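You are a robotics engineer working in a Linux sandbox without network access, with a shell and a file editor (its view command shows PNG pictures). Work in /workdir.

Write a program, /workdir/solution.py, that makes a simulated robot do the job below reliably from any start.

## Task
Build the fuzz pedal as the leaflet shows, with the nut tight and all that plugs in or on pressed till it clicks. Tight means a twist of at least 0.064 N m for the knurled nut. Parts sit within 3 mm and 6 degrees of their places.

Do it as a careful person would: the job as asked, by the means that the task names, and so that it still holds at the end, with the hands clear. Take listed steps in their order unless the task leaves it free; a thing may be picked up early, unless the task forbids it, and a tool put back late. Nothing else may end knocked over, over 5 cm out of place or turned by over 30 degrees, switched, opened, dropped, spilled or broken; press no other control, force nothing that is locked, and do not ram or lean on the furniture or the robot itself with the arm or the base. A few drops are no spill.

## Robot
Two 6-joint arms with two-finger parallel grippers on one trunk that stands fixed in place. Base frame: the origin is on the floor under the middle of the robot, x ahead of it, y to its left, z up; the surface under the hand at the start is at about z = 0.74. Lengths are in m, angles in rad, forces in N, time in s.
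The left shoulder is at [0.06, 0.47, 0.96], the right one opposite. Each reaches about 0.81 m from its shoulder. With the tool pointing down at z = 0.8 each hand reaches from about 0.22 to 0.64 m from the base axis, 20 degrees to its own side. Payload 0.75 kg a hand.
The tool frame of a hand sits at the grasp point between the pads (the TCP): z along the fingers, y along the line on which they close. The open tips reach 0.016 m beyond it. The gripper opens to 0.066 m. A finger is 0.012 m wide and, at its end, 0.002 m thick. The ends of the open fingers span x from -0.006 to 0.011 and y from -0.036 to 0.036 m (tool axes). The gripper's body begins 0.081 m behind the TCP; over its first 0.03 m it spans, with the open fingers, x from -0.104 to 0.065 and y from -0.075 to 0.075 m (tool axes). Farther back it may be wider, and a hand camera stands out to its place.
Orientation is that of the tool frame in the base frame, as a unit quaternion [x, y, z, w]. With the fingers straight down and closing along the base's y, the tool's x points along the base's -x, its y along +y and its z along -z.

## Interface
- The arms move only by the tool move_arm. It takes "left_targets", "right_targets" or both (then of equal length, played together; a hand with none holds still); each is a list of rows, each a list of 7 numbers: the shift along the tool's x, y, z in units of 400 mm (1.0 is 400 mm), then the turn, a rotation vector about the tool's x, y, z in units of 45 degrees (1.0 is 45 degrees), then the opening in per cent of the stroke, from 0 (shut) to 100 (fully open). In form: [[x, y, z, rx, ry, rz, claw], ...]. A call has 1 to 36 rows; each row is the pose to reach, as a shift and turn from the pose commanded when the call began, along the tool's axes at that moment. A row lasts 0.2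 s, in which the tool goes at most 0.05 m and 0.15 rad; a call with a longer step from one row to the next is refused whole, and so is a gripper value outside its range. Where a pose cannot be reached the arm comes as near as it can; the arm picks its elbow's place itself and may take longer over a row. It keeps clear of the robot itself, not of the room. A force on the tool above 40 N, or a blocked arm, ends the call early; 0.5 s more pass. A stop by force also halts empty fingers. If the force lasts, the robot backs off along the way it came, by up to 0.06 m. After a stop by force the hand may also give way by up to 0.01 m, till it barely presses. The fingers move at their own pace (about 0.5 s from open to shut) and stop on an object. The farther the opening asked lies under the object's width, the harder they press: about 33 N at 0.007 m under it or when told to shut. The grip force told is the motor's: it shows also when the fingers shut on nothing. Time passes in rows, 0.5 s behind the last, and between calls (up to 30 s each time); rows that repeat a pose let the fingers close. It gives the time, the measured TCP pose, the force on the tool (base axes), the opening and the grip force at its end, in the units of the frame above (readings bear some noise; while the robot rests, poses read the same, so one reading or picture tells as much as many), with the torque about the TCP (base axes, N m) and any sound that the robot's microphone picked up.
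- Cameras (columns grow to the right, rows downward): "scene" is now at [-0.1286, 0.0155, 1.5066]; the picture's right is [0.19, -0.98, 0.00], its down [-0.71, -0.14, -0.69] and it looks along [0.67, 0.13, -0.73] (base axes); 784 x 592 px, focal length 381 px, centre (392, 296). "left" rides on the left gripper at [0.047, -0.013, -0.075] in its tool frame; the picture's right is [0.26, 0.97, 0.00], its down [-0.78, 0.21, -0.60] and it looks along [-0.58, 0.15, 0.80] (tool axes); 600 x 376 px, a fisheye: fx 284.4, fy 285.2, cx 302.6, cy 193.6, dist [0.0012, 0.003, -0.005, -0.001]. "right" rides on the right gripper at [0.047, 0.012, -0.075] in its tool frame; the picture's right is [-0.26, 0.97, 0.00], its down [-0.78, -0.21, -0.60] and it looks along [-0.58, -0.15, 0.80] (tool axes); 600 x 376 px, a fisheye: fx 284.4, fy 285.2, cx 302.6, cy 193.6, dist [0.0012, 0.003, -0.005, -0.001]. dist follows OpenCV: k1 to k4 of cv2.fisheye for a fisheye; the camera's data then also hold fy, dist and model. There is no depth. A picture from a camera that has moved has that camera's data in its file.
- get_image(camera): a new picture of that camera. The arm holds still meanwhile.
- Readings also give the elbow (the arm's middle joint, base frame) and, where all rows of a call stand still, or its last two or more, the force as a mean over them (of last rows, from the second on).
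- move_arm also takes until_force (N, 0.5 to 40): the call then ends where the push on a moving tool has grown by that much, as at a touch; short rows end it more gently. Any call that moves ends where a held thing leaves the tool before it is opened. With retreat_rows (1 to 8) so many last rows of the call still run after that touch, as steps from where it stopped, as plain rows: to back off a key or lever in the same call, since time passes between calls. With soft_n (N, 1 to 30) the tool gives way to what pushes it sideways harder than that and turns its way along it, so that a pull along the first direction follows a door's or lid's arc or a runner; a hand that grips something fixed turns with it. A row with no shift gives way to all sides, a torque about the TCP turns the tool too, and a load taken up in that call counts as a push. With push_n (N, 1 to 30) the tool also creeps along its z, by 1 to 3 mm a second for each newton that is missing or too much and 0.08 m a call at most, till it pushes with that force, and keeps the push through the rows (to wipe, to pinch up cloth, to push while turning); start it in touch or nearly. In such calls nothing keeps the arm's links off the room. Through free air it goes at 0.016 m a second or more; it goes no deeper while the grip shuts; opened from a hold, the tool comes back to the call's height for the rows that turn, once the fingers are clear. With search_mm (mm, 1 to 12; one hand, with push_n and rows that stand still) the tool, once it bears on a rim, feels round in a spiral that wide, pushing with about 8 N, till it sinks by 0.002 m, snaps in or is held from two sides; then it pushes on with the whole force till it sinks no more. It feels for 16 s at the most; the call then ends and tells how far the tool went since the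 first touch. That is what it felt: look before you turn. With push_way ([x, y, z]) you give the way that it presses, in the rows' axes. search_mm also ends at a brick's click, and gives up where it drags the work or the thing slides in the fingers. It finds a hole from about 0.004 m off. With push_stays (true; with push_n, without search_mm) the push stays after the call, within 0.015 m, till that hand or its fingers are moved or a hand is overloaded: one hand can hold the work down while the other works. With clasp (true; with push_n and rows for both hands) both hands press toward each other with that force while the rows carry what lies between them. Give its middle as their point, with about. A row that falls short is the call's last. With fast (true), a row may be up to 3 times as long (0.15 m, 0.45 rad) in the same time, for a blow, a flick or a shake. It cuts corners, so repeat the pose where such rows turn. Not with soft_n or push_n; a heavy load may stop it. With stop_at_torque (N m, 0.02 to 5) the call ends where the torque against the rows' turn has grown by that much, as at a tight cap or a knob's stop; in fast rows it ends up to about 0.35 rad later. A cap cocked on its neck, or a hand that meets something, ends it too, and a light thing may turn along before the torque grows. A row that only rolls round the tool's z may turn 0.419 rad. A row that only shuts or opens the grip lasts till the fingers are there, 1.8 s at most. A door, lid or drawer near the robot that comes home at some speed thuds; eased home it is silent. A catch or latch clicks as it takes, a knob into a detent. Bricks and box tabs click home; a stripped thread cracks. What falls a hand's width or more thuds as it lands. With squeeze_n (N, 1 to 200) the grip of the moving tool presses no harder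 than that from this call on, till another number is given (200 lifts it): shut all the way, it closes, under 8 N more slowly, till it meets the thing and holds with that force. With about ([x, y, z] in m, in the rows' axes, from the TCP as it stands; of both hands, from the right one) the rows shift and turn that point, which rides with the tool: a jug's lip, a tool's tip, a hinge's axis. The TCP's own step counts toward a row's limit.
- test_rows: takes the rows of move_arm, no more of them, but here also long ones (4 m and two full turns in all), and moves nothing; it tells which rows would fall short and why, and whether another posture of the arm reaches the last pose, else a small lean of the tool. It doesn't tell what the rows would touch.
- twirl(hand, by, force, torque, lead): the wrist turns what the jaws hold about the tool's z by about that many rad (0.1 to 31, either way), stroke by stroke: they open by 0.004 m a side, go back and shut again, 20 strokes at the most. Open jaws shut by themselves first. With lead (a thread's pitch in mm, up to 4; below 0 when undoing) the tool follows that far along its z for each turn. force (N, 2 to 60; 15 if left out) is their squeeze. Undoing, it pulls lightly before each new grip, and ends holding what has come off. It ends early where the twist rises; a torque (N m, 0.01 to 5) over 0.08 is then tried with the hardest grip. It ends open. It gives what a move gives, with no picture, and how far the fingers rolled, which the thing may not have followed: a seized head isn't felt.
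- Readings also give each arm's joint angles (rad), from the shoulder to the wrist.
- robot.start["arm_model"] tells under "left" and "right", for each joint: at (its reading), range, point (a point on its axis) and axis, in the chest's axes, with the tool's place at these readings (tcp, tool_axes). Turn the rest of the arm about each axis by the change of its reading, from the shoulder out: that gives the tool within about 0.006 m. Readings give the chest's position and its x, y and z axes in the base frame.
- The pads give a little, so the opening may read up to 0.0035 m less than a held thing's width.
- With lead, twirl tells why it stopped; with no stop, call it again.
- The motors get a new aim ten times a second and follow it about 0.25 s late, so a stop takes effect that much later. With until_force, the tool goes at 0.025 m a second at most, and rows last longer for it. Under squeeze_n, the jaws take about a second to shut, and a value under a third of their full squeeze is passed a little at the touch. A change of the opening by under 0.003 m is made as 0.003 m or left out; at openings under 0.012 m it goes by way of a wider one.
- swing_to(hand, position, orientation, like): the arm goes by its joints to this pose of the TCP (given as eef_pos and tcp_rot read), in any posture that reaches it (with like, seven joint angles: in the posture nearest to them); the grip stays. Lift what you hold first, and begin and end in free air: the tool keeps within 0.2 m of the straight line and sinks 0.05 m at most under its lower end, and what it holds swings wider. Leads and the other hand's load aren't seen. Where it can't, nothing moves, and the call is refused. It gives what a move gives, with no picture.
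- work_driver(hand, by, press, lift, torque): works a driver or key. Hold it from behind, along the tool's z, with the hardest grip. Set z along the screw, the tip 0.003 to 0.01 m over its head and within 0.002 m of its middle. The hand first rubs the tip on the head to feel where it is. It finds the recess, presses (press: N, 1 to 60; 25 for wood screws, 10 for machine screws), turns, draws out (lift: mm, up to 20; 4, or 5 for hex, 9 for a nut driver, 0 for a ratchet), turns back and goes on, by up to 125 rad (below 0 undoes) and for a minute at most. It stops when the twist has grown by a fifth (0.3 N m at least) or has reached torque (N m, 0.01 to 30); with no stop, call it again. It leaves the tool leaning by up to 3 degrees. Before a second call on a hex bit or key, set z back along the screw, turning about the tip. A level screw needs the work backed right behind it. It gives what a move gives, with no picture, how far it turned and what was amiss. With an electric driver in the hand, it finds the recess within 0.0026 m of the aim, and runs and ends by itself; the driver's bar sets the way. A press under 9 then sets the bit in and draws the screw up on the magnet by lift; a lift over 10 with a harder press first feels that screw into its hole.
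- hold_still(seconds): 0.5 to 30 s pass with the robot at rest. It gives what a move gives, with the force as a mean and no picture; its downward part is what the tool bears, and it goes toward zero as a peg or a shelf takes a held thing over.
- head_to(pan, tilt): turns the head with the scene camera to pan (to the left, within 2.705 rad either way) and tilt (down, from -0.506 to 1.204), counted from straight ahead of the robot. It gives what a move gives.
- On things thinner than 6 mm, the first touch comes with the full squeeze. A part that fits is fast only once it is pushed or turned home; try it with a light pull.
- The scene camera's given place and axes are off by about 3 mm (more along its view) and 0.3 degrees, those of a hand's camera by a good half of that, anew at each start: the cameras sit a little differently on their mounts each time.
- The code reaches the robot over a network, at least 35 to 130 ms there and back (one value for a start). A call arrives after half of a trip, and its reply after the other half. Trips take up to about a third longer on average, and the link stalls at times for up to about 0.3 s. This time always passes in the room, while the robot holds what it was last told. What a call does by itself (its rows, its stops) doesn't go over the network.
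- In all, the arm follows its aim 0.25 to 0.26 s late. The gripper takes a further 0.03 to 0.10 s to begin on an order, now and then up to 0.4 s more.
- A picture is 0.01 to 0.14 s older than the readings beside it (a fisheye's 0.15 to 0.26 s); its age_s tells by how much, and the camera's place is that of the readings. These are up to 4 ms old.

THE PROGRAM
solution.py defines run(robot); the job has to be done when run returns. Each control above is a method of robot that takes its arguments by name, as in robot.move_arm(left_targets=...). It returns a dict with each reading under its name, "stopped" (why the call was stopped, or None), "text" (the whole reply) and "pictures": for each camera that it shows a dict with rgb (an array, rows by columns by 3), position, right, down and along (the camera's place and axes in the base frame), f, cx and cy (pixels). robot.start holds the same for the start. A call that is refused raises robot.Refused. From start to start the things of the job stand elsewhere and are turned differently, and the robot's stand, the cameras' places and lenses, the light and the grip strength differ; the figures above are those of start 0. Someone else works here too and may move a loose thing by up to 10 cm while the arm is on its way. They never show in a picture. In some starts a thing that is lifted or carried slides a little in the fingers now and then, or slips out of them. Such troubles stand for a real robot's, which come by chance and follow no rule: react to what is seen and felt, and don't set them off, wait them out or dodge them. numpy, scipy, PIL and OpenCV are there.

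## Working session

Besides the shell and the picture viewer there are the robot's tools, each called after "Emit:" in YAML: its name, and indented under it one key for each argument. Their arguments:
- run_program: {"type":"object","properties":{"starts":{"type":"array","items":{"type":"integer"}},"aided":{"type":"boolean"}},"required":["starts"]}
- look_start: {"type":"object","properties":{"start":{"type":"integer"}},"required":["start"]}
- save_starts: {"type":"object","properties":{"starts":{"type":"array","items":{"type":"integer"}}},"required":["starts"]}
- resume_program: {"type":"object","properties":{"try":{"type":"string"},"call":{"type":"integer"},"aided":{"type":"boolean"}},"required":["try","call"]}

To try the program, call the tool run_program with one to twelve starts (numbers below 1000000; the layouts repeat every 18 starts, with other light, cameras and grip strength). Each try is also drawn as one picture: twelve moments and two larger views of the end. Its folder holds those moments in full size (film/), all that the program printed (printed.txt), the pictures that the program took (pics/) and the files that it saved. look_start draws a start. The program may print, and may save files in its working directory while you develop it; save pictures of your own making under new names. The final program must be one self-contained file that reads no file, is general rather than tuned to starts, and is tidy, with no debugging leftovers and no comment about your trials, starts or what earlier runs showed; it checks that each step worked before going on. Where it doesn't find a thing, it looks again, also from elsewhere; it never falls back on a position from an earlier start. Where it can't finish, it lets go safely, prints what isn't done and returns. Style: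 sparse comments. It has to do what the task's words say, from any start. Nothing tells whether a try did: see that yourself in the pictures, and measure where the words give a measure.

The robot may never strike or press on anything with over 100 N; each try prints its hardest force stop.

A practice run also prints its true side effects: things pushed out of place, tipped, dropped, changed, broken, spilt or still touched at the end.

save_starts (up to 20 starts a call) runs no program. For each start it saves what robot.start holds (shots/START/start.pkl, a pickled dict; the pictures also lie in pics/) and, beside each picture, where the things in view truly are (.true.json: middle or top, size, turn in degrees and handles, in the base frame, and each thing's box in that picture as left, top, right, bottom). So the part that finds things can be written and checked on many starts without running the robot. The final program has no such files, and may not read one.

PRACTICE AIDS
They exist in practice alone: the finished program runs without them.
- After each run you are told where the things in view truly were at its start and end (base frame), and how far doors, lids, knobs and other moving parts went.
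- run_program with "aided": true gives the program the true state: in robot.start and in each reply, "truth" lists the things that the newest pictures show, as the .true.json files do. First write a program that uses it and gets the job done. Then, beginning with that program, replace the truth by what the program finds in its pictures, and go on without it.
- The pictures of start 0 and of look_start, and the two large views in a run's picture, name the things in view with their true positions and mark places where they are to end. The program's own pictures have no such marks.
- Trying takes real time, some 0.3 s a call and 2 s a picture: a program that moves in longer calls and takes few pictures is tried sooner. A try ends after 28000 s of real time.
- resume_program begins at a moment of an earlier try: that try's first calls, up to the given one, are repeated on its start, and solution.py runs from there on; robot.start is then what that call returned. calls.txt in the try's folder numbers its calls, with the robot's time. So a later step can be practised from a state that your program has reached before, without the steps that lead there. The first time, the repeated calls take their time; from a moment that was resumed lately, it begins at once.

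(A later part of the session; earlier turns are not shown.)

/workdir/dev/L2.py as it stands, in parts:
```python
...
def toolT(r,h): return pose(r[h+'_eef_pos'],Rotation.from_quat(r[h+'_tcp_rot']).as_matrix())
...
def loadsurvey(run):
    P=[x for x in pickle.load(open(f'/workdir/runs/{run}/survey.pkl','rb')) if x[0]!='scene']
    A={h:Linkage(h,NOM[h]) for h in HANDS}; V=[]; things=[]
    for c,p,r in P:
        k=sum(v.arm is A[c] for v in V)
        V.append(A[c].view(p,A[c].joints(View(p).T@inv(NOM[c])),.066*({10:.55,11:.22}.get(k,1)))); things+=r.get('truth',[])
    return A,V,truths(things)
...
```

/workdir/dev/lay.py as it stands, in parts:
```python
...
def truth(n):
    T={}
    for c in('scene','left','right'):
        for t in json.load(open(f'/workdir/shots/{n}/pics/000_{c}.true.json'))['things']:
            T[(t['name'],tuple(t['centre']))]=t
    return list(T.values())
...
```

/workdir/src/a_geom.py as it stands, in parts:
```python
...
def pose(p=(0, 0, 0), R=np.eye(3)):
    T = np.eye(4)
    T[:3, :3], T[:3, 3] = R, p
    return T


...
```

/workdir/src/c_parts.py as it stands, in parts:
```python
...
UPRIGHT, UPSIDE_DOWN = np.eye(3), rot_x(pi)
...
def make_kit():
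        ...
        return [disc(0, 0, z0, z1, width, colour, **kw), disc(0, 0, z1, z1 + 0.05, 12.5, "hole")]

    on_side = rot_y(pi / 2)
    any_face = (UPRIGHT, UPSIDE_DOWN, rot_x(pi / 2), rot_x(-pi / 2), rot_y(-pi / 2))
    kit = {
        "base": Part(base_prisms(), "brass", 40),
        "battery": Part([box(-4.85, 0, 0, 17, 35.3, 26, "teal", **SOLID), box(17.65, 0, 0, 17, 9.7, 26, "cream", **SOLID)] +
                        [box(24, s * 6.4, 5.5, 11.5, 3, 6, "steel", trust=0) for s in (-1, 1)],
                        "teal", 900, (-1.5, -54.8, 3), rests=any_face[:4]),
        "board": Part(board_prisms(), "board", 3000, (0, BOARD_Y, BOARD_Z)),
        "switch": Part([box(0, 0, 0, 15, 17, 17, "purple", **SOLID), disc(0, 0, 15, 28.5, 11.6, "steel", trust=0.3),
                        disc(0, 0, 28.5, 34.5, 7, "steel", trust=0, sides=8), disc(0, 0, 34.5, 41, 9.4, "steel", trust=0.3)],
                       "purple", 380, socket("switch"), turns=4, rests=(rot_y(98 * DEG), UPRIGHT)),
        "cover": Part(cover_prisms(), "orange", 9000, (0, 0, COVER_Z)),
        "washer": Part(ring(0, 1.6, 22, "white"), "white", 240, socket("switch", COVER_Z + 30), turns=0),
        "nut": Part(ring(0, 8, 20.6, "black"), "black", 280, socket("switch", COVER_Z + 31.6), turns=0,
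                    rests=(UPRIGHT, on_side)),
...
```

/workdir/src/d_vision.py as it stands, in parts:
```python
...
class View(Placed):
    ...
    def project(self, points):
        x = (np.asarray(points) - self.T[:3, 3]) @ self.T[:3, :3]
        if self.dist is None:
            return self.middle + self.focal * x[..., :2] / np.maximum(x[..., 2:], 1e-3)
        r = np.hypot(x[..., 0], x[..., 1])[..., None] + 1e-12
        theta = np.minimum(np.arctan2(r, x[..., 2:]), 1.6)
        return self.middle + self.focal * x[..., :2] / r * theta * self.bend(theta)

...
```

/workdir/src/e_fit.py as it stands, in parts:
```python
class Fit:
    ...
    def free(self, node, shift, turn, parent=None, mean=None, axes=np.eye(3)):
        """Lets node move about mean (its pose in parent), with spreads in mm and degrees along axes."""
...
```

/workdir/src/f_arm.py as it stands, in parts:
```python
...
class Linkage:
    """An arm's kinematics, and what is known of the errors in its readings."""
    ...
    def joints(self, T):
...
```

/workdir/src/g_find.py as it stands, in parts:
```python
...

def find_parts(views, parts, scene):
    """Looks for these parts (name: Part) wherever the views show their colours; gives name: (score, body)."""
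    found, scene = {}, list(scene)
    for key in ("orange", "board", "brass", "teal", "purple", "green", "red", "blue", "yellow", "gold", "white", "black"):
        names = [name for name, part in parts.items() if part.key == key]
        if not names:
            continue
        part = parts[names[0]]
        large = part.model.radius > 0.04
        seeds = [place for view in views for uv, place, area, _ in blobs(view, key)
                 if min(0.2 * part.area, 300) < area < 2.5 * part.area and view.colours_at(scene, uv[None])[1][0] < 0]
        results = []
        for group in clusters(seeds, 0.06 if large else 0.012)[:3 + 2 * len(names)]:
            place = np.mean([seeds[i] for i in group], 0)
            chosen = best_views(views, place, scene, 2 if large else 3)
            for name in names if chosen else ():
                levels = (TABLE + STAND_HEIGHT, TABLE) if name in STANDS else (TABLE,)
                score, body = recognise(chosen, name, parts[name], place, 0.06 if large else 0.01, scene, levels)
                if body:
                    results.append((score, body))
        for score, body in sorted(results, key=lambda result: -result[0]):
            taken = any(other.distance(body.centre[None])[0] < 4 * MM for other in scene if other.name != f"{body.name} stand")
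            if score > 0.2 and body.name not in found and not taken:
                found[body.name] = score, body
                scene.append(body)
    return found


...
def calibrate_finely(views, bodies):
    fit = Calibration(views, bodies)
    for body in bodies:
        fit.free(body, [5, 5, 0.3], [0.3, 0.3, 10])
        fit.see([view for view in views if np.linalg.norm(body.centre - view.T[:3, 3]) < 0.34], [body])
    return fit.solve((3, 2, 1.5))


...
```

```bash
cd /workdir; python3 - <<'EOF'
exec(open('/workdir/dev/L2.py').read())
np.set_printoptions(precision=1,suppress=True,linewidth=220)
L=pickle.load(open('/workdir/runs/007_start0/log.pkl','rb'))
a=Linkage('left',np.eye(4))
rows=[]
for name,k,o,c in L:
    T=toolT(o,'left'); C=pose(*c['left'])
    rows.append((name,len(k.get('left_targets',[])),a.joints(T),a.joints(C),T[:3,3],C[:3,3],o['time_s']))
q0=rows[5][3]; p0=rows[5][5]
for i,r in enumerate(rows):
    if 8<i<40 or 43<i<75 and i%2==0 or 163<i<240: print(i,r[1],r[6],'q',(r[2]-q0)*1e3,'cmd',(r[3]-q0)*1e3,'p',(r[4]-p0)*1e3,(r[5]-p0)[2:]*1e3)
EOF
```

```text
9 0 11.8 q [-2.7  1.6 -2.2 -3.   8.5  0.4] cmd [0. 0. 0. 0. 0. 0.] p [ 1.   2.1 -0.2] [0.]
10 0 12.8 q [-2.9  1.6 -2.7 -3.   8.9  0.3] cmd [0. 0. 0. 0. 0. 0.] p [ 1.1  2.1 -0.1] [0.]
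11 0 13.9 q [-2.8  1.9 -3.3 -3.   9.1  0.4] cmd [0. 0. 0. 0. 0. 0.] p [ 1.1  2.  -0.1] [0.]
12 0 14.9 q [-2.7  2.2 -3.8 -3.   9.4  0.5] cmd [0. 0. 0. 0. 0. 0.] p [ 1.1  1.9 -0.1] [0.]
13 1 15.7 q [-2.7  2.2 -3.8 -3.   9.4  0.5] cmd [0. 0. 0. 0. 0. 0.] p [ 1.1  1.9 -0.1] [0.]
14 1 16.4 q [-2.6  2.5 -4.4 -3.   9.7  0.6] cmd [0. 0. 0. 0. 0. 0.] p [ 1.1  1.8 -0.1] [0.]
15 1 17.2 q [-2.6  2.6 -4.3 -3.   9.4  0.6] cmd [0. 0. 0. 0. 0. 0.] p [ 1.1  1.8 -0.2] [0.]
16 1 17.9 q [-2.5  2.9 -4.9 -3.   9.7  0.7] cmd [0. 0. 0. 0. 0. 0.] p [ 1.1  1.7 -0.2] [0.]
17 1 18.7 q [-2.5  2.9 -4.9 -3.   9.7  0.7] cmd [0. 0. 0. 0. 0. 0.] p [ 1.1  1.7 -0.2] [0.]
18 1 19.4 q [-2.4  3.2 -5.5 -3.  10.   0.8] cmd [0. 0. 0. 0. 0. 0.] p [ 1.1  1.6 -0.2] [0.]
19 1 20.2 q [-2.4  3.2 -5.5 -3.  10.   0.8] cmd [0. 0. 0. 0. 0. 0.] p [ 1.1  1.6 -0.2] [0.]
20 1 20.9 q [-2.2  3.8 -6.6 -3.  10.5  1. ] cmd [0. 0. 0. 0. 0. 0.] p [ 1.1  1.4 -0.2] [0.]
21 1 21.8 q [-2.2  4.  -6.5 -3.  10.3  1. ] cmd [0. 0. 0. 0. 0. 0.] p [ 1.1  1.4 -0.3] [0.]
22 1 22.6 q [-2.2  4.  -6.5 -3.  10.3 -1. ] cmd [0. 0. 0. 0. 0. 0.] p [ 1.1  1.4 -0.3] [0.]
23 1 23.3 q [-1.9  4.1 -6.7 -3.  10.4 -0.7] cmd [0. 0. 0. 0. 0. 0.] p [ 1.   1.3 -0.3] [0.]
24 1 24.1 q [-1.9  4.1 -6.7 -3.  10.4 -0.7] cmd [0. 0. 0. 0. 0. 0.] p [ 1.   1.3 -0.3] [0.]
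25 1 24.8 q [-1.9  4.1 -6.7 -3.  10.4 -0.7] cmd [0. 0. 0. 0. 0. 0.] p [ 1.   1.3 -0.3] [0.]
26 1 25.6 q [-1.8  4.5 -7.2 -3.  10.4 -0.6] cmd [0. 0. 0. 0. 0. 0.] p [ 1.   1.2 -0.4] [0.]
27 1 26.3 q [-1.8  4.5 -7.2 -3.  10.4 -0.6] cmd [0. 0. 0. 0. 0. 0.] p [ 1.   1.2 -0.4] [0.]
28 1 27.1 q [-1.8  4.5 -7.2 -3.  10.4 -0.6] cmd [0. 0. 0. 0. 0. 0.] p [ 1.   1.2 -0.4] [0.]
29 1 27.8 q [-1.8  4.5 -7.2 -3.  10.4 -0.6] cmd [0. 0. 0. 0. 0. 0.] p [ 1.   1.2 -0.4] [0.]
30 1 28.6 q [-1.8  4.7 -7.1 -3.  10.2 -0.6] cmd [0. 0. 0. 0. 0. 0.] p [ 1.   1.2 -0.5] [0.]
31 1 29.3 q [-1.7  5.  -7.7 -3.  10.5 -0.5] cmd [0. 0. 0. 0. 0. 0.] p [ 1.   1.1 -0.5] [0.]
32 1 30.1 q [-1.7  5.  -7.7 -3.  10.5 -0.5] cmd [0. 0. 0. 0. 0. 0.] p [ 1.   1.1 -0.5] [0.]
33 4 31.4 q [-1.5  4.9 -7.3 -3.  10.1 -0.4] cmd [0. 0. 0. 0. 0. 0.] p [ 0.9  1.1 -0.6] [0.]
34 4 32.8 q [-1.5  4.9 -7.3 -3.  10.1 -0.4] cmd [0. 0. 0. 0. 0. 0.] p [ 0.9  1.1 -0.6] [0.]
35 4 34.1 q [-1.4  5.4 -7.8 -3.  10.1 -0.3] cmd [0. 0. 0. 0. 0. 0.] p [ 0.9  1.  -0.7] [0.]
36 4 35.5 q [-1.4  5.4 -7.8 -3.  10.1 -0.3] cmd [0. 0. 0. 0. 0. 0.] p [ 0.9  1.  -0.7] [0.]
37 4 36.8 q [-1.3  5.3 -7.3 -3.   9.7 -0.1] cmd [0. 0. 0. 0. 0. 0.] p [ 0.8  1.  -0.8] [0.]
38 4 38.2 q [-1.3  5.3 -7.3 -3.   9.7 -0.1] cmd [0. 0. 0. 0. 0. 0.] p [ 0.8  1.  -0.8] [0.]
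39 4 39.5 q [-1.2  5.6 -7.9 -3.  10.  -0. ] cmd [0. 0. 0. 0. 0. 0.] p [ 0.8  0.9 -0.8] [0.]
44 1 45.1 q [-1.   5.8 -7.4 -3.   9.4  0.2] cmd [0. 0. 0. 0. 1. 0.] p [ 0.7  0.9 -1. ] [0.]
46 1 46.6 q [-1.   5.9 -7.3 -3.   9.2  0.2] cmd [ 0.  0.  0. -0.  3. -0.] p [ 0.7  0.9 -1.1] [0.]
48 1 48.1 q [-1.1  5.1 -5.8 -3.   8.4  0.1] cmd [ 0.  0.  0. -0.  5.  0.] p [ 0.6  1.1 -1.1] [0.]
50 1 49.6 q [-1.1  5.1 -5.8 -3.   8.4  0.1] cmd [ 0.  0.  0. -0.  7.  0.] p [ 0.6  1.1 -1.1] [0.]
52 1 51.1 q [-0.9  5.7 -6.9 -2.9 16.2  0.3] cmd [ 0.  0.  0.  0.  9. -0.] p [-0.2  2.1 -1.1] [0.]
54 1 52.6 q [-0.9  5.9 -6.8 -2.9 15.9  0.3] cmd [ 0.  0.  0. -0. 11. -0.] p [-0.2  2.1 -1.2] [0.]
56 1 54.1 q [-0.9  5.9 -6.8 -2.9 15.9  0.3] cmd [ 0.  0.  0.  0. 13. -0.] p [-0.2  2.1 -1.2] [0.]
58 1 55.6 q [-0.8  5.4 -5.9 -2.9 15.5  0.3] cmd [ 0.  0.  0. -0. 15.  0.] p [-0.3  2.2 -1.2] [0.]
60 1 57.1 q [ 0.   6.5 -7.9 -5.9 24.2  2.3] cmd [ 0.  0.  0.  0. 17. -0.] p [-0.9  3.3 -1.2] [0.]
62 1 58.6 q [ 0.   6.5 -7.9 -5.9 24.2  2.3] cmd [ 0.  0.  0. -0. 19. -0.] p [-0.9  3.3 -1.2] [0.]
64 1 60.1 q [-0.4  5.8 -6.6 -4.7 21.9  1.4] cmd [ 0.  0.  0. -0. 21.  0.] p [-0.8  3.2 -1.2] [0.]
66 1 61.6 q [-0.6  5.3 -5.4 -3.5 26.8  0.7] cmd [ 0.  0.  0.  0. 23.  0.] p [-1.6  4.2 -1.2] [0.1]
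68 1 63.1 q [-0.7  5.9 -6.3 -3.5 27.1  0.6] cmd [ 0.  0.  0.  0. 25. -0.] p [-1.5  4.1 -1.3] [0.1]
70 1 64.7 q [-0.6  5.6 -5.3 -3.5 26.4  0.7] cmd [ 0.  0.  0. -0. 27. -0.] p [-1.6  4.2 -1.4] [0.1]
72 1 66.2 q [-0.9  5.3 -5.2 -4.  30.9  0.6] cmd [ 0.  0.  0.  0. 29.  0.] p [-1.9  5.1 -1.3] [0.1]
74 1 67.7 q [-0.5  5.9 -5.8 -5.2 32.7  1.4] cmd [ 0.  0.  0.  0. 29.  0.] p [-2.   5.3 -1.4] [0.1]
164 1 135.6 q [-0.1  6.5 -7.3 -0.6  5.3  2.2] cmd [ 0.   1.5  0.7 -0.  -2.2 -0. ] p [ 0.3 -0.2 -1.4] [-1.]
165 1 136.4 q [-0.3  5.7 -6.2  0.   0.5  1.7] cmd [ 0.   3.1  1.4 -0.  -4.5  0. ] p [ 0.7 -0.8 -1.3] [-2.]
166 1 137.1 q [-0.1  5.7 -5.8 -0.6 -2.6  2.1] cmd [ 0.   4.6  2.   0.  -6.7  0. ] p [ 1.  -1.2 -1.4] [-3.]
167 1 137.9 q [ 0.3  6.5 -5.2 -1.2  0.4  2.8] cmd [ 0.   6.2  2.7  0.  -8.9  0. ] p [ 0.4 -0.5 -2. ] [-4.]
168 1 138.6 q [ 0.3  6.8 -5.1 -1.2 -0.1  2.8] cmd [  0.    7.7   3.3   0.  -11.1   0. ] p [ 0.4 -0.5 -2.2] [-5.]
169 1 139.4 q [ 0.3  8.5 -5.5 -1.2 -1.4  2.7] cmd [  0.    9.3   4.   -0.  -13.3   0. ] p [ 0.5 -0.6 -3. ] [-6.]
170 1 140.1 q [ 0.5  8.8 -5.6 -1.8 -4.3  3.2] cmd [  0.   10.9   4.6   0.  -15.5   0. ] p [ 0.8 -1.1 -3.1] [-7.]
171 1 140.9 q [-0.2 10.4 -6.1 -0.6 -7.1  2. ] cmd [  0.   12.5   5.2   0.  -17.7   0. ] p [ 1.2 -1.4 -3.8] [-8.]
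172 1 141.6 q [ -0.2  11.   -4.7  -0.  -13.5   1.9] cmd [  0.   14.1   5.8   0.  -19.9   0. ] p [ 1.5 -2.1 -4.5] [-9.]
173 1 142.4 q [ -0.2  11.9  -4.3  -1.3 -13.2   2.3] cmd [  0.   15.7   6.4   0.  -22.    0. ] p [ 1.5 -1.7 -5.1] [-10.]
174 1 143.1 q [  0.2  13.9  -4.4  -1.3 -15.    2.7] cmd [  0.   17.3   6.9  -0.  -24.2   0. ] p [ 1.4 -1.9 -6.1] [-11.]
175 1 143.9 q [  0.   16.1  -4.   -1.3 -17.7   2.6] cmd [  0.   18.9   7.5   0.  -26.4   0. ] p [ 1.5 -1.9 -7.4] [-12.]
176 1 144.6 q [  0.   16.4  -3.9  -1.3 -18.1   2.6] cmd [  0.   20.5   8.    0.  -28.5  -0. ] p [ 1.5 -1.9 -7.6] [-13.]
177 1 145.4 q [  0.1  20.7  -4.1  -0.6 -19.4   2.4] cmd [  0.   22.1   8.6   0.  -30.7  -0. ] p [ 1.2 -1.7 -9.8] [-14.]
178 1 146.1 q [ -0.   23.1  -5.5  -0.6 -20.4   2.2] cmd [  0.   23.8   9.1   0.  -32.8   0. ] p [  1.4  -1.9 -10.7] [-15.]
179 1 146.9 q [ -0.4  23.7  -4.4  -0.6 -22.1   1.9] cmd [  0.   25.4   9.6  -0.  -35.    0. ] p [  1.5  -1.7 -11.3] [-16.]
180 1 147.6 q [ -0.4  25.7  -6.5  -0.6 -22.    1.9] cmd [  0.   27.   10.1   0.  -37.1   0. ] p [  1.7  -2.  -11.8] [-17.]
181 1 148.4 q [ -0.3  24.2  -3.1  -0.7 -31.1   2. ] cmd [  0.   28.7  10.5   0.  -39.2  -0. ] p [  2.2  -2.8 -11.9] [-18.]
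182 1 149.2 q [  0.   30.8  -4.7  -0.6 -28.9   2.3] cmd [  0.   30.4  11.    0.  -41.4   0. ] p [  1.5  -2.1 -15. ] [-19.]
183 1 149.9 q [  0.3  29.8  -2.3  -1.9 -35.8   3.1] cmd [  0.   32.   11.4   0.  -43.5   0. ] p [  2.   -2.7 -15.1] [-20.]
184 1 150.7 q [  0.1  31.2  -3.5  -1.9 -36.    2.9] cmd [  0.   33.7  11.9  -0.  -45.6   0. ] p [  2.2  -2.8 -15.5] [-21.]
185 1 151.4 q [ -0.2  30.9  -1.6  -1.9 -37.7   2.6] cmd [  0.   35.4  12.3   0.  -47.7  -0. ] p [  2.2  -2.5 -15.9] [-22.]
186 1 152.1 q [  0.1  33.5  -2.8  -1.9 -39.    2.9] cmd [  0.   37.1  12.7   0.  -49.8   0. ] p [  2.2  -2.8 -16.9] [-23.]
187 1 152.9 q [  0.1  35.6  -1.1  -1.9 -42.9   3. ] cmd [  0.   38.8  13.1   0.  -51.9   0. ] p [  2.1  -2.7 -18.5] [-24.]
188 1 153.6 q [ -0.1  37.6  -3.1  -1.9 -42.8   2.7] cmd [  0.   40.5  13.5   0.  -54.    0. ] p [  2.4  -2.9 -19. ] [-25.]
189 1 154.4 q [ -0.3  39.   -0.3  -1.9 -47.    2.6] cmd [  0.   42.2  13.9   0.  -56.    0. ] p [  2.3  -2.6 -20.5] [-26.]
190 1 155.1 q [ -0.2  44.   -0.8  -0.6 -45.9   2. ] cmd [  0.   43.9  14.2  -0.  -58.1   0. ] p [  1.6  -2.  -23. ] [-27.]
191 1 155.9 q [ -0.6  45.4  -0.6  -0.6 -47.5   1.6] cmd [  0.   45.6  14.6  -0.  -60.2   0. ] p [  1.8  -1.9 -23.8] [-28.]
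192 1 156.7 q [ -0.7  46.7  -1.4  -0.6 -48.1   1.6] cmd [  0.   47.3  14.9   0.  -62.2   0. ] p [  1.9  -2.  -24.3] [-29.]
193 1 157.4 q [ -0.2  46.2   0.8  -1.9 -55.3   2.7] cmd [  0.   49.1  15.2   0.  -64.3   0. ] p [  2.3  -2.7 -24.6] [-30.]
194 1 158.2 q [ -0.1  46.1   1.8  -1.9 -56.2   2.7] cmd [  0.   47.3  14.9   0.  -62.2   0. ] p [  2.2  -2.6 -24.8] [-29.]
195 1 158.9 q [ -0.4  46.8   1.1  -1.3 -53.4   2.1] cmd [  0.   45.6  14.6  -0.  -60.2   0. ] p [  2.   -2.2 -25. ] [-28.]
196 1 159.7 q [ -0.2  47.4   1.1  -1.3 -54.    2.4] cmd [  0.   43.9  14.2  -0.  -58.1   0. ] p [  1.9  -2.3 -25.3] [-27.]
197 1 160.4 q [ -0.2  46.6   2.6  -1.9 -50.3   2.6] cmd [  0.   42.2  13.9   0.  -56.    0. ] p [  1.4  -1.3 -25.3] [-26.]
198 1 161.2 q [ -0.6  47.6   0.9  -1.2 -46.9   1.9] cmd [  0.   40.5  13.5   0.  -54.    0. ] p [  1.3  -1.  -25.4] [-25.]
199 1 161.9 q [ -0.6  46.9   2.4  -1.2 -47.6   1.9] cmd [  0.   38.8  13.1   0.  -51.9   0. ] p [  1.2  -0.8 -25.4] [-24.]
200 1 162.7 q [ -0.3  47.9   1.8  -2.4 -46.4   2.8] cmd [  0.   37.1  12.7   0.  -49.8   0. ] p [  1.1  -0.6 -25.8] [-23.]
201 1 163.5 q [ -0.4  47.1   2.3  -1.8 -43.3   2.4] cmd [  0.   35.4  12.3   0.  -47.7  -0. ] p [  0.7  -0.1 -25.5] [-22.]
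202 1 164.3 q [ -1.   46.2   4.2   0.  -43.1   1. ] cmd [  0.   33.7  11.9  -0.  -45.6   0. ] p [  0.4   0.3 -25.5] [-21.]
203 1 165.0 q [ -1.   46.5   4.3  -1.2 -41.9   1.6] cmd [  0.   32.   11.4   0.  -43.5   0. ] p [  0.4   0.7 -25.7] [-20.]
204 1 165.8 q [ -0.9  46.8   2.7  -1.8 -36.1   1.9] cmd [  0.   30.4  11.    0.  -41.4   0. ] p [  0.1   1.3 -25.4] [-19.]
205 1 166.5 q [ -1.1  46.8   2.3  -1.1 -33.    1.4] cmd [  0.   28.7  10.5   0.  -39.2  -0. ] p [ -0.2   1.7 -25.3] [-18.]
206 1 167.3 q [ -0.1  46.8   2.   -3.5 -29.3   3.4] cmd [  0.   27.   10.1   0.  -37.1   0. ] p [ -0.6   2.2 -25.2] [-17.]
207 1 168.0 q [ -0.8  47.2   0.5  -1.7 -27.1   2. ] cmd [  0.   25.4   9.6  -0.  -35.    0. ] p [ -0.6   2.2 -25. ] [-16.]
208 1 168.8 q [ -0.8  47.    0.4  -1.7 -26.9   2. ] cmd [  0.   23.8   9.1   0.  -32.8   0. ] p [ -0.6   2.2 -24.9] [-15.]
209 1 169.5 q [ -0.4  46.3   1.1  -2.9 -25.2   2.8] cmd [  0.   22.1   8.6   0.  -30.7  -0. ] p [ -0.8   2.6 -24.7] [-14.]
210 1 170.3 q [ -0.5  45.7   1.   -2.3 -21.6   4.5] cmd [  0.   20.5   8.    0.  -28.5  -0. ] p [ -1.2   3.  -24.3] [-13.]
211 1 171.0 q [ -1.   45.8   0.4  -1.  -15.7   3.4] cmd [  0.   18.9   7.5   0.  -26.4   0. ] p [ -1.7   3.9 -24.2] [-12.]
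212 1 171.8 q [ -0.7  43.3   3.4  -1.6 -18.9   4. ] cmd [  0.   17.3   6.9  -0.  -24.2   0. ] p [ -1.7   3.8 -23.7] [-11.]
213 1 172.5 q [ -1.   44.1   1.1  -1.  -14.7   3.4] cmd [  0.   15.7   6.4   0.  -22.    0. ] p [ -1.8   4.  -23.5] [-10.]
214 1 173.3 q [ -1.   40.    2.8  -1.6 -15.1   3.7] cmd [  0.   14.1   5.8   0.  -19.9   0. ] p [ -1.6   3.9 -21.8] [-9.]
215 1 174.0 q [ -1.   41.3  -0.7  -1.  -10.    3.4] cmd [  0.   12.5   5.2   0.  -17.7   0. ] p [ -1.7   3.9 -21.5] [-8.]
216 1 174.8 q [-0.3 38.9 -0.3 -2.8 -9.3  4.9] cmd [  0.   10.9   4.6   0.  -15.5   0. ] p [ -1.7   3.8 -20.4] [-7.]
217 1 175.5 q [-1.  37.3 -1.8 -1.  -5.   3.4] cmd [  0.    9.3   4.   -0.  -13.3   0. ] p [ -1.7   3.9 -19.1] [-6.]
218 1 176.3 q [-0.6 35.9 -0.9 -2.2 -2.8  4.3] cmd [  0.    7.7   3.3   0.  -11.1   0. ] p [ -2.    4.3 -18.6] [-5.]
219 1 177.0 q [-0.3 32.6  0.8 -2.8 -3.9  4.9] cmd [ 0.   6.2  2.7  0.  -8.9  0. ] p [ -1.9   4.1 -17.3] [-4.]
220 1 177.8 q [-1.5 30.9  0.7 -1.  -1.1  2.9] cmd [ 0.   4.6  2.   0.  -6.7  0. ] p [ -1.8   4.5 -16.4] [-3.]
221 1 178.5 q [-1.5 28.6  0.  -1.6 -0.8  3.2] cmd [ 0.   3.1  1.4 -0.  -4.5  0. ] p [ -1.4   4.1 -15. ] [-2.]
222 1 179.3 q [-0.7 28.4 -2.5 -2.2  6.3  4.2] cmd [ 0.   1.5  0.7 -0.  -2.2 -0. ] p [ -2.    4.4 -14.2] [-1.]
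223 3 180.4 q [ -1.6  -4.5 -13.   -2.2  49.8   3.2] cmd [  0.  -29.1 -16.7   0.   45.8   0. ] p [-1.8  5.   6.1] [20.]
224 4 181.8 q [ -1.8  -2.3 -14.9  -1.2  11.6   2.6] cmd [0. 0. 0. 0. 0. 0.] p [ 2.5 -1.6  5.3] [0.]
225 5 183.3 q [ -0.1   5.2 -12.1  -3.7  -2.5   5.3] cmd [  0.    7.7   3.3   0.  -11.1   0. ] p [ 2.6 -2.6  0.6] [-5.]
226 0 184.9 q [-1.2  4.8 -9.5 -0.7 -5.3  3.1] cmd [  0.    7.7   3.3   0.  -11.1   0. ] p [ 2.5 -2.4  0.1] [-5.]
227 3 186.0 q [ -1.7  -3.4 -13.7  -2.2  49.3   3.1] cmd [  0.  -29.1 -16.7   0.   45.8   0. ] p [-1.7  4.9  5.7] [20.]
228 4 187.4 q [ -0.6  -1.8 -13.9  -3.1   9.1   4.6] cmd [0. 0. 0. 0. 0. 0.] p [ 2.3 -1.9  4.8] [0.]
229 5 188.9 q [ -1.3   4.4 -12.   -2.5  -3.5   3.7] cmd [  0.    7.7   3.3   0.  -11.1   0. ] p [ 3.1 -2.6  1. ] [-5.]
230 0 190.5 q [-1.2  4.  -9.9 -2.5 -5.3  3.8] cmd [  0.    7.7   3.3   0.  -11.1   0. ] p [ 2.9 -2.4  0.6] [-5.]
231 3 191.6 q [ -1.2  -5.1 -13.1  -2.2  50.4   3.6] cmd [  0.  -29.1 -16.7   0.   45.8   0. ] p [-2.   4.9  6.4] [20.]
232 4 193.0 q [ -0.8  -4.9 -10.9  -3.1   9.2   4.4] cmd [0. 0. 0. 0. 0. 0.] p [ 2.1 -1.4  5.6] [0.]
233 5 194.5 q [-0.3  4.4 -9.9 -3.7 -3.9  5.2] cmd [  0.    7.7   3.3   0.  -11.1   0. ] p [ 2.5 -2.3  0.4] [-5.]
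234 0 196.1 q [ -1.6   5.8 -11.1  -0.   -1.9   2.4] cmd [  0.    7.7   3.3   0.  -11.1   0. ] p [ 2.4 -2.1  0. ] [-5.]
235 3 197.2 q [ -1.5  -6.5 -10.4  -2.2  49.1   3.3] cmd [  0.  -29.1 -16.7   0.   45.8   0. ] p [-2.1  5.3  6.4] [20.]
236 4 198.6 q [ -1.5  -3.2 -10.1  -1.2   7.8   3. ] cmd [0. 0. 0. 0. 0. 0.] p [ 2.  -1.2  4.5] [0.]
237 5 200.1 q [-1.2  4.6 -9.6 -1.9 -3.4  3.5] cmd [  0.    7.7   3.3   0.  -11.1   0. ] p [ 2.5 -2.   0.2] [-5.]
238 0 201.7 q [ -0.9   5.6 -10.   -3.1  -2.2   4.4] cmd [  0.    7.7   3.3   0.  -11.1   0. ] p [ 2.4 -1.8 -0.2] [-5.]
239 3 202.8 q [ -1.5  -5.2 -12.9  -2.2  50.3   3.3] cmd [  0.  -29.1 -16.7   0.   45.8   0. ] p [-1.9  5.   6.4] [20.]
```

```bash
cd /workdir; export OMP_NUM_THREADS=1; python3 - <<'EOF'
s=open('src/g_find.py').read()
s=s.replace("fit.free(body, [5, 5, 0.3], [0.3, 0.3, 10])","fit.free(body, [50, 50, 0.3], [0.3, 0.3, 10])")
s=s.replace('''                if body:
                    results.append((score, body))
''','''                if body:
                    results.append((score, body))
            if all(sum(score > 0.6 and body.name == name for score, body in results) >= twins(name) for name in names):
                break
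''')
s=s.replace('''def find_parts(''','''def twins(name):
    return 2 if name.startswith("transistor") else 1


def find_parts(''')
s=s.replace("if score > 0.2 and body.name","if score > 0.28 and body.name")
open('src/g_find.py','w').write(s)
s=open('src/c_parts.py').read()
s=s.replace('rests=any_face[:4]),','rests=(UPRIGHT, *any_face[2:4])),')
open('src/c_parts.py','w').write(s)
EOF
(python3 dev/tsurvey.py 008_start3 008_start6 008_start8 009_start101 009_start102 > /tmp/a.txt &  python3 dev/tsurvey.py 009_start103 009_start104 009_start105 009_start106 > /tmp/b.txt; wait); cat /tmp/a.txt /tmp/b.txt
```

```text
008_start3
rough [array([-31.48,   2.54,  -3.82,  51.66,  47.87,   2.08]), array([15.78,  6.08, -9.58,  0.47, -8.05, 71.64])]
fine  [array([-37.63,  -5.44,   1.01,  52.99,  47.58,  -5.35]), array([ 11.44,  -0.56,  -1.05,   3.16, -17.31,  64.06])] times [ 0.64  1.6  35.49  1.27]
view residual rms [0.33 0.3  0.38 1.41 1.61 0.85]
common [-0.9   6.4  -0.39]
base 0.51 BAD [ 4.42 -2.88  2.39] 1 1; battery 0.57 2.1; board 0.62 0.6; switch 0.50 3.1; cover 0.72 1.4; washer 0.42 3.1; nut 0.75 BAD [ 4.62  0.   -0.14] 0 0; cap 0.71 (no truth); transistor 1 0.62 2.6; transistor 2 0.62 2.2; white jack 0.61 1.6; black jack 0.36 3.2; blue pot 0.58 3.1; blue knob 0.64 2.4; yellow pot: MISSING; yellow knob 0.70 BAD [-231.22  417.57    1.47] 93 0; red pot 0.67 2.3; red knob: MISSING
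008_start6
rough [array([-14.81,  10.63, -14.8 ,  27.62,  34.61,   4.21]), array([ 23.67,  13.59, -21.5 , -31.78,   1.09, -42.78])]
fine  [array([-20.75,   0.59,  -6.99,  24.28,  31.61,   2.32]), array([ 25.71,  10.76, -23.58, -42.41,  -2.5 , -40.05])] times [ 0.65  1.65 34.55  1.44]
view residual rms [0.25 0.28 0.52 2.01 1.46 1.22]
common [-0.16  4.59 -0.42]
base 0.50 BAD [4.7  2.21 1.49] 0 1; battery 0.41 1.4; board 0.62 1.1; switch 0.58 2.9; cover 0.59 BAD [-331.     20.6    -0.21] 2 -95; washer 0.37 BAD [4.24 0.75 0.  ] 1 0; nut 0.68 BAD [ 4.64  0.46 -0.46] 0 0; cap 0.69 (no truth); transistor 1 0.67 2.8; transistor 2 0.65 0.7; white jack 0.52 0.1; black jack 0.68 1.7; blue pot 0.65 1.6; blue knob 0.58 (no truth); yellow pot 0.77 2.1; yellow knob: MISSING; red pot 0.56 2.3; red knob 0.79 3.9
008_start8
rough [array([  2.49,   3.37,  -8.23,  -2.63,  -9.61, -11.34]), array([-12.41,   2.6 ,   0.25,  34.33, -22.31,  -1.14])]
fine  [array([ -0.95,  -4.22,  -2.57,   1.16, -12.42, -20.74]), array([ -7.93,  -6.75,   7.11,  21.95, -24.16,   9.52])] times [ 0.68  1.77 40.45  1.35]
view residual rms [0.32 0.44 0.4  1.54 2.01 1.31]
common [ 4.56  0.75 -0.38]
base 0.64 3.4; battery 0.54 0.3; board 0.61 0.5; switch 0.42 0.9; cover: MISSING; washer 0.43 0.8; nut: MISSING; cap 0.58 (no truth); transistor 1 0.62 0.4; transistor 2 0.60 0.6; white jack 0.56 0.9; black jack 0.75 0.6; blue pot 0.60 1.0; blue knob 0.72 1.0; yellow pot 0.60 0.8; yellow knob 0.75 2.2; red pot 0.68 0.6; red knob 0.74 1.1
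009_start101
rough [array([  2.79,  10.67,  -9.03, -20.22,  36.62,  30.76]), array([ 24.29,  11.6 , -18.29, -55.09,  48.52, -32.24])]
fine  [array([  7.35,   5.76, -14.67, -28.04,  52.75,  40.28]), array([ 20.57,   5.69, -10.77, -49.07,  44.16, -31.84])] times [ 0.58  1.46 34.49  1.33]
view residual rms [0.49 0.3  0.45 2.97 1.86 1.99]
common [-5.16  1.05 -0.4 ]
base 0.57 2.3; battery 0.54 0.9; board 0.57 0.6; switch 0.49 1.4; cover 0.69 0.7; washer 0.37 1.0; nut 0.67 1.5; cap 0.68 1.7; transistor 1 0.65 0.6; transistor 2 0.58 0.8; white jack 0.50 1.7; black jack 0.71 2.3; blue pot 0.63 0.9; blue knob 0.74 1.1; yellow pot 0.63 1.5; yellow knob 0.76 0.1; red pot 0.66 1.4; red knob 0.84 0.7
009_start102
rough [array([ -9.37,  -1.05,  -4.49,  17.4 ,  29.98, -24.51]), array([-14.35,   4.01,  -1.55,  46.39,  13.69, -45.37])]
fine  [array([ -8.79,  -2.48,  -1.53,  12.71,  24.88, -28.68]), array([-18.11,  -2.55,   0.47,  49.27,  19.64, -45.26])] times [ 0.55  1.28 33.01  1.35]
view residual rms [0.4  0.36 0.75 1.88 2.44 1.26]
common [-1.9   0.91 -0.49]
base 0.56 3.5; battery 0.54 0.7; board 0.64 0.2; switch 0.58 0.3; cover 0.71 0.8; washer 0.49 0.8; nut: MISSING; cap 0.43 (no truth); transistor 1 0.72 1.1; transistor 2 0.68 0.4; white jack 0.56 0.8; black jack 0.81 0.9; blue pot: MISSING; blue knob 0.68 BAD [-156.88  292.87    0.78] 91 0; yellow pot 0.65 0.6; yellow knob 0.74 1.2; red pot 0.66 2.1; red knob 0.80 0.8
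009_start103
rough [array([  5.49,  18.65, -23.9 ,  19.56,  11.69, -54.12]), array([  2.97,  20.27, -21.61, -41.84,  55.54,  43.12])]
fine  [array([  8.55,  10.79, -23.9 ,  14.3 ,  11.54, -56.19]), array([  2.28,   1.47,   0.23, -46.27,  42.94,  49.26])] times [ 0.65  1.57 43.13  1.73]
view residual rms [0.39 0.33 0.26 1.52 2.   1.45]
common [-3.41 -6.82 -0.8 ]
base 0.57 3.7; battery 0.48 1.5; board 0.59 0.3; switch 0.55 3.0; cover 0.62 2.1; washer 0.49 BAD [-4.13 -1.09  0.74] 0 0; nut 0.62 3.6; cap 0.46 (no truth); transistor 1 0.65 2.8; transistor 2 0.46 2.2; white jack 0.44 0.4; black jack 0.55 1.6; blue pot 0.65 3.0; blue knob 0.63 2.3; yellow pot 0.71 2.3; yellow knob 0.73 BAD [-3.79 -2.2  -0.29] 2 0; red pot 0.71 1.3; red knob 0.81 BAD [-5.06 -0.42  0.56] 0 0
009_start104
rough [array([ 30.2 ,  11.62,  -2.21, -49.7 , -28.53,  11.34]), array([  7.93,   6.9 ,   8.42, -41.28,  13.48,  -5.45])]
fine  [array([ 29.29,   7.35,  -8.83, -58.89, -18.68,  14.41]), array([  4.85,   4.79,  -2.38, -39.73,  19.72, -10.24])] times [ 0.69  1.67 38.16  1.67]
view residual rms [0.46 0.43 0.49 1.85 2.09 1.22]
common [ 0.75 -3.17 -0.96]
base 0.56 3.5; battery 0.50 1.3; board 0.65 0.9; switch 0.33 1.7; cover 0.64 1.8; washer 0.35 2.6; nut 0.73 3.1; cap 0.56 2.4; transistor 1 0.43 2.8; transistor 2 0.35 2.1; white jack 0.51 0.8; black jack 0.57 2.5; blue pot 0.57 1.4; blue knob 0.41 1.9; yellow pot 0.70 0.7; yellow knob: MISSING; red pot 0.69 2.9; red knob 0.69 2.8
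009_start105
rough [array([ 13.27,  21.38, -24.57, -27.34,  26.52,   6.2 ]), array([ -0.24,   9.1 , -12.7 ,  -5.79,  47.45,  12.07])]
fine  [array([ 17.41,   6.86,  -8.93, -38.59,  10.83,  10.54]), array([-2.26,  2.44, -5.81, -8.5 , 38.74, 12.11])] times [ 0.63  1.67 37.36  1.38]
view residual rms [0.29 0.28 0.36 1.7  2.28 1.68]
common [-2.88 -3.03 -0.82]
base 0.57 4.0; battery 0.41 1.6; board 0.68 0.6; switch 0.59 1.5; cover 0.74 1.4; washer 0.50 1.5; nut 0.83 1.7; cap 0.68 1.4; transistor 1 0.69 1.8; transistor 2 0.59 0.1; white jack 0.44 BAD [3.6  0.27 0.67] 1 180; black jack 0.66 1.0; blue pot 0.69 0.5; blue knob: MISSING; yellow pot 0.66 0.5; yellow knob 0.72 1.6; red pot 0.70 1.1; red knob 0.73 0.4
009_start106
rough [array([-15.19,   6.3 ,  -5.51,  41.79,  -5.29,  -7.2 ]), array([ -5.02,   6.35,  -1.75,  23.33, -16.22,  36.21])]
fine  [array([-22.12,  -1.12,  -4.96,  47.14,  -2.64, -19.37]), array([-11.26,  -7.9 ,  10.67,  29.39, -22.63,  29.36])] times [ 0.54  1.44 36.73  1.44]
view residual rms [0.53 0.46 0.46 1.44 1.77 1.79]
common [ 4.16  1.3  -0.7 ]
base 0.60 3.2; battery 0.47 0.7; board 0.60 0.9; switch 0.58 1.3; cover 0.61 0.7; washer: MISSING; nut 0.53 1.0; cap 0.58 1.1; transistor 1 0.67 0.7; transistor 2 0.66 0.4; white jack 0.43 BAD [2.87 0.96 0.02] 0 180; black jack 0.51 1.3; blue pot 0.51 0.6; blue knob 0.70 0.6; yellow pot 0.65 0.6; yellow knob: MISSING; red pot 0.50 0.9; red knob 0.78 0.8
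```

```bash
cd /workdir; export OMP_NUM_THREADS=1; cat > dev/t3.py <<'EOF'
exec(open('/workdir/dev/L2.py').read())
sys.path.insert(0,'/workdir/dev'); from lay import truth
A,V,TR=loadsurvey('009_start102'); V=[v for v in V if v.gap>.06]
xs=np.arange(.80,.12,-.002); ys=np.arange(.55,-.6,-.002)
P=np.stack(np.meshgrid(ys,xs)[::-1]+(np.full((len(xs),len(ys)),.745),),-1)
cnt=np.zeros(P.shape[:2])
for v in V:
    uv=np.float32(v.project(P)); r=np.linalg.norm(P-v.T[:3,3],axis=-1)
    cnt+=cv2.erode((cv2.remap(np.uint8(v.clear),uv,None,cv2.INTER_NEAREST)>0).astype('u1'),np.ones((11,11)))*(r<.34)
im=cv2.applyColorMap(np.uint8(np.clip(cnt,0,5)*50),cv2.COLORMAP_VIRIDIS)
for n in range(18):
    for t in truth(n): cv2.circle(im,(int((.55-t['centre'][1])/.002),int((.8-t['centre'][0])/.002)),2,(0,0,255),-1)
cv2.imwrite('/workdir/pics/m.png',cv2.resize(im,None,fx=1.6,fy=1.6))
print(np.array([v.T[:3,3] for v in V]))
EOF
python3 dev/t3.py
```

```text
[[ 0.41  0.24  0.96]
 [ 0.39  0.23  0.96]
 [ 0.28  0.15  0.95]
 [ 0.34  0.11  0.94]
 [ 0.43  0.15  0.93]
 [ 0.35  0.1   0.92]
 [ 0.45  0.25  0.93]
 [ 0.39  0.34  0.94]
 [ 0.39  0.18  0.96]
 [ 0.43  0.31  0.94]
 [ 0.41 -0.24  0.96]
 [ 0.39 -0.23  0.96]
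 [ 0.28 -0.15  0.95]
 [ 0.33 -0.11  0.93]
 [ 0.43 -0.15  0.93]
 [ 0.36 -0.1   0.92]
 [ 0.45 -0.25  0.93]
 [ 0.39 -0.34  0.94]
 [ 0.39 -0.18  0.95]
 [ 0.43 -0.31  0.93]]
```

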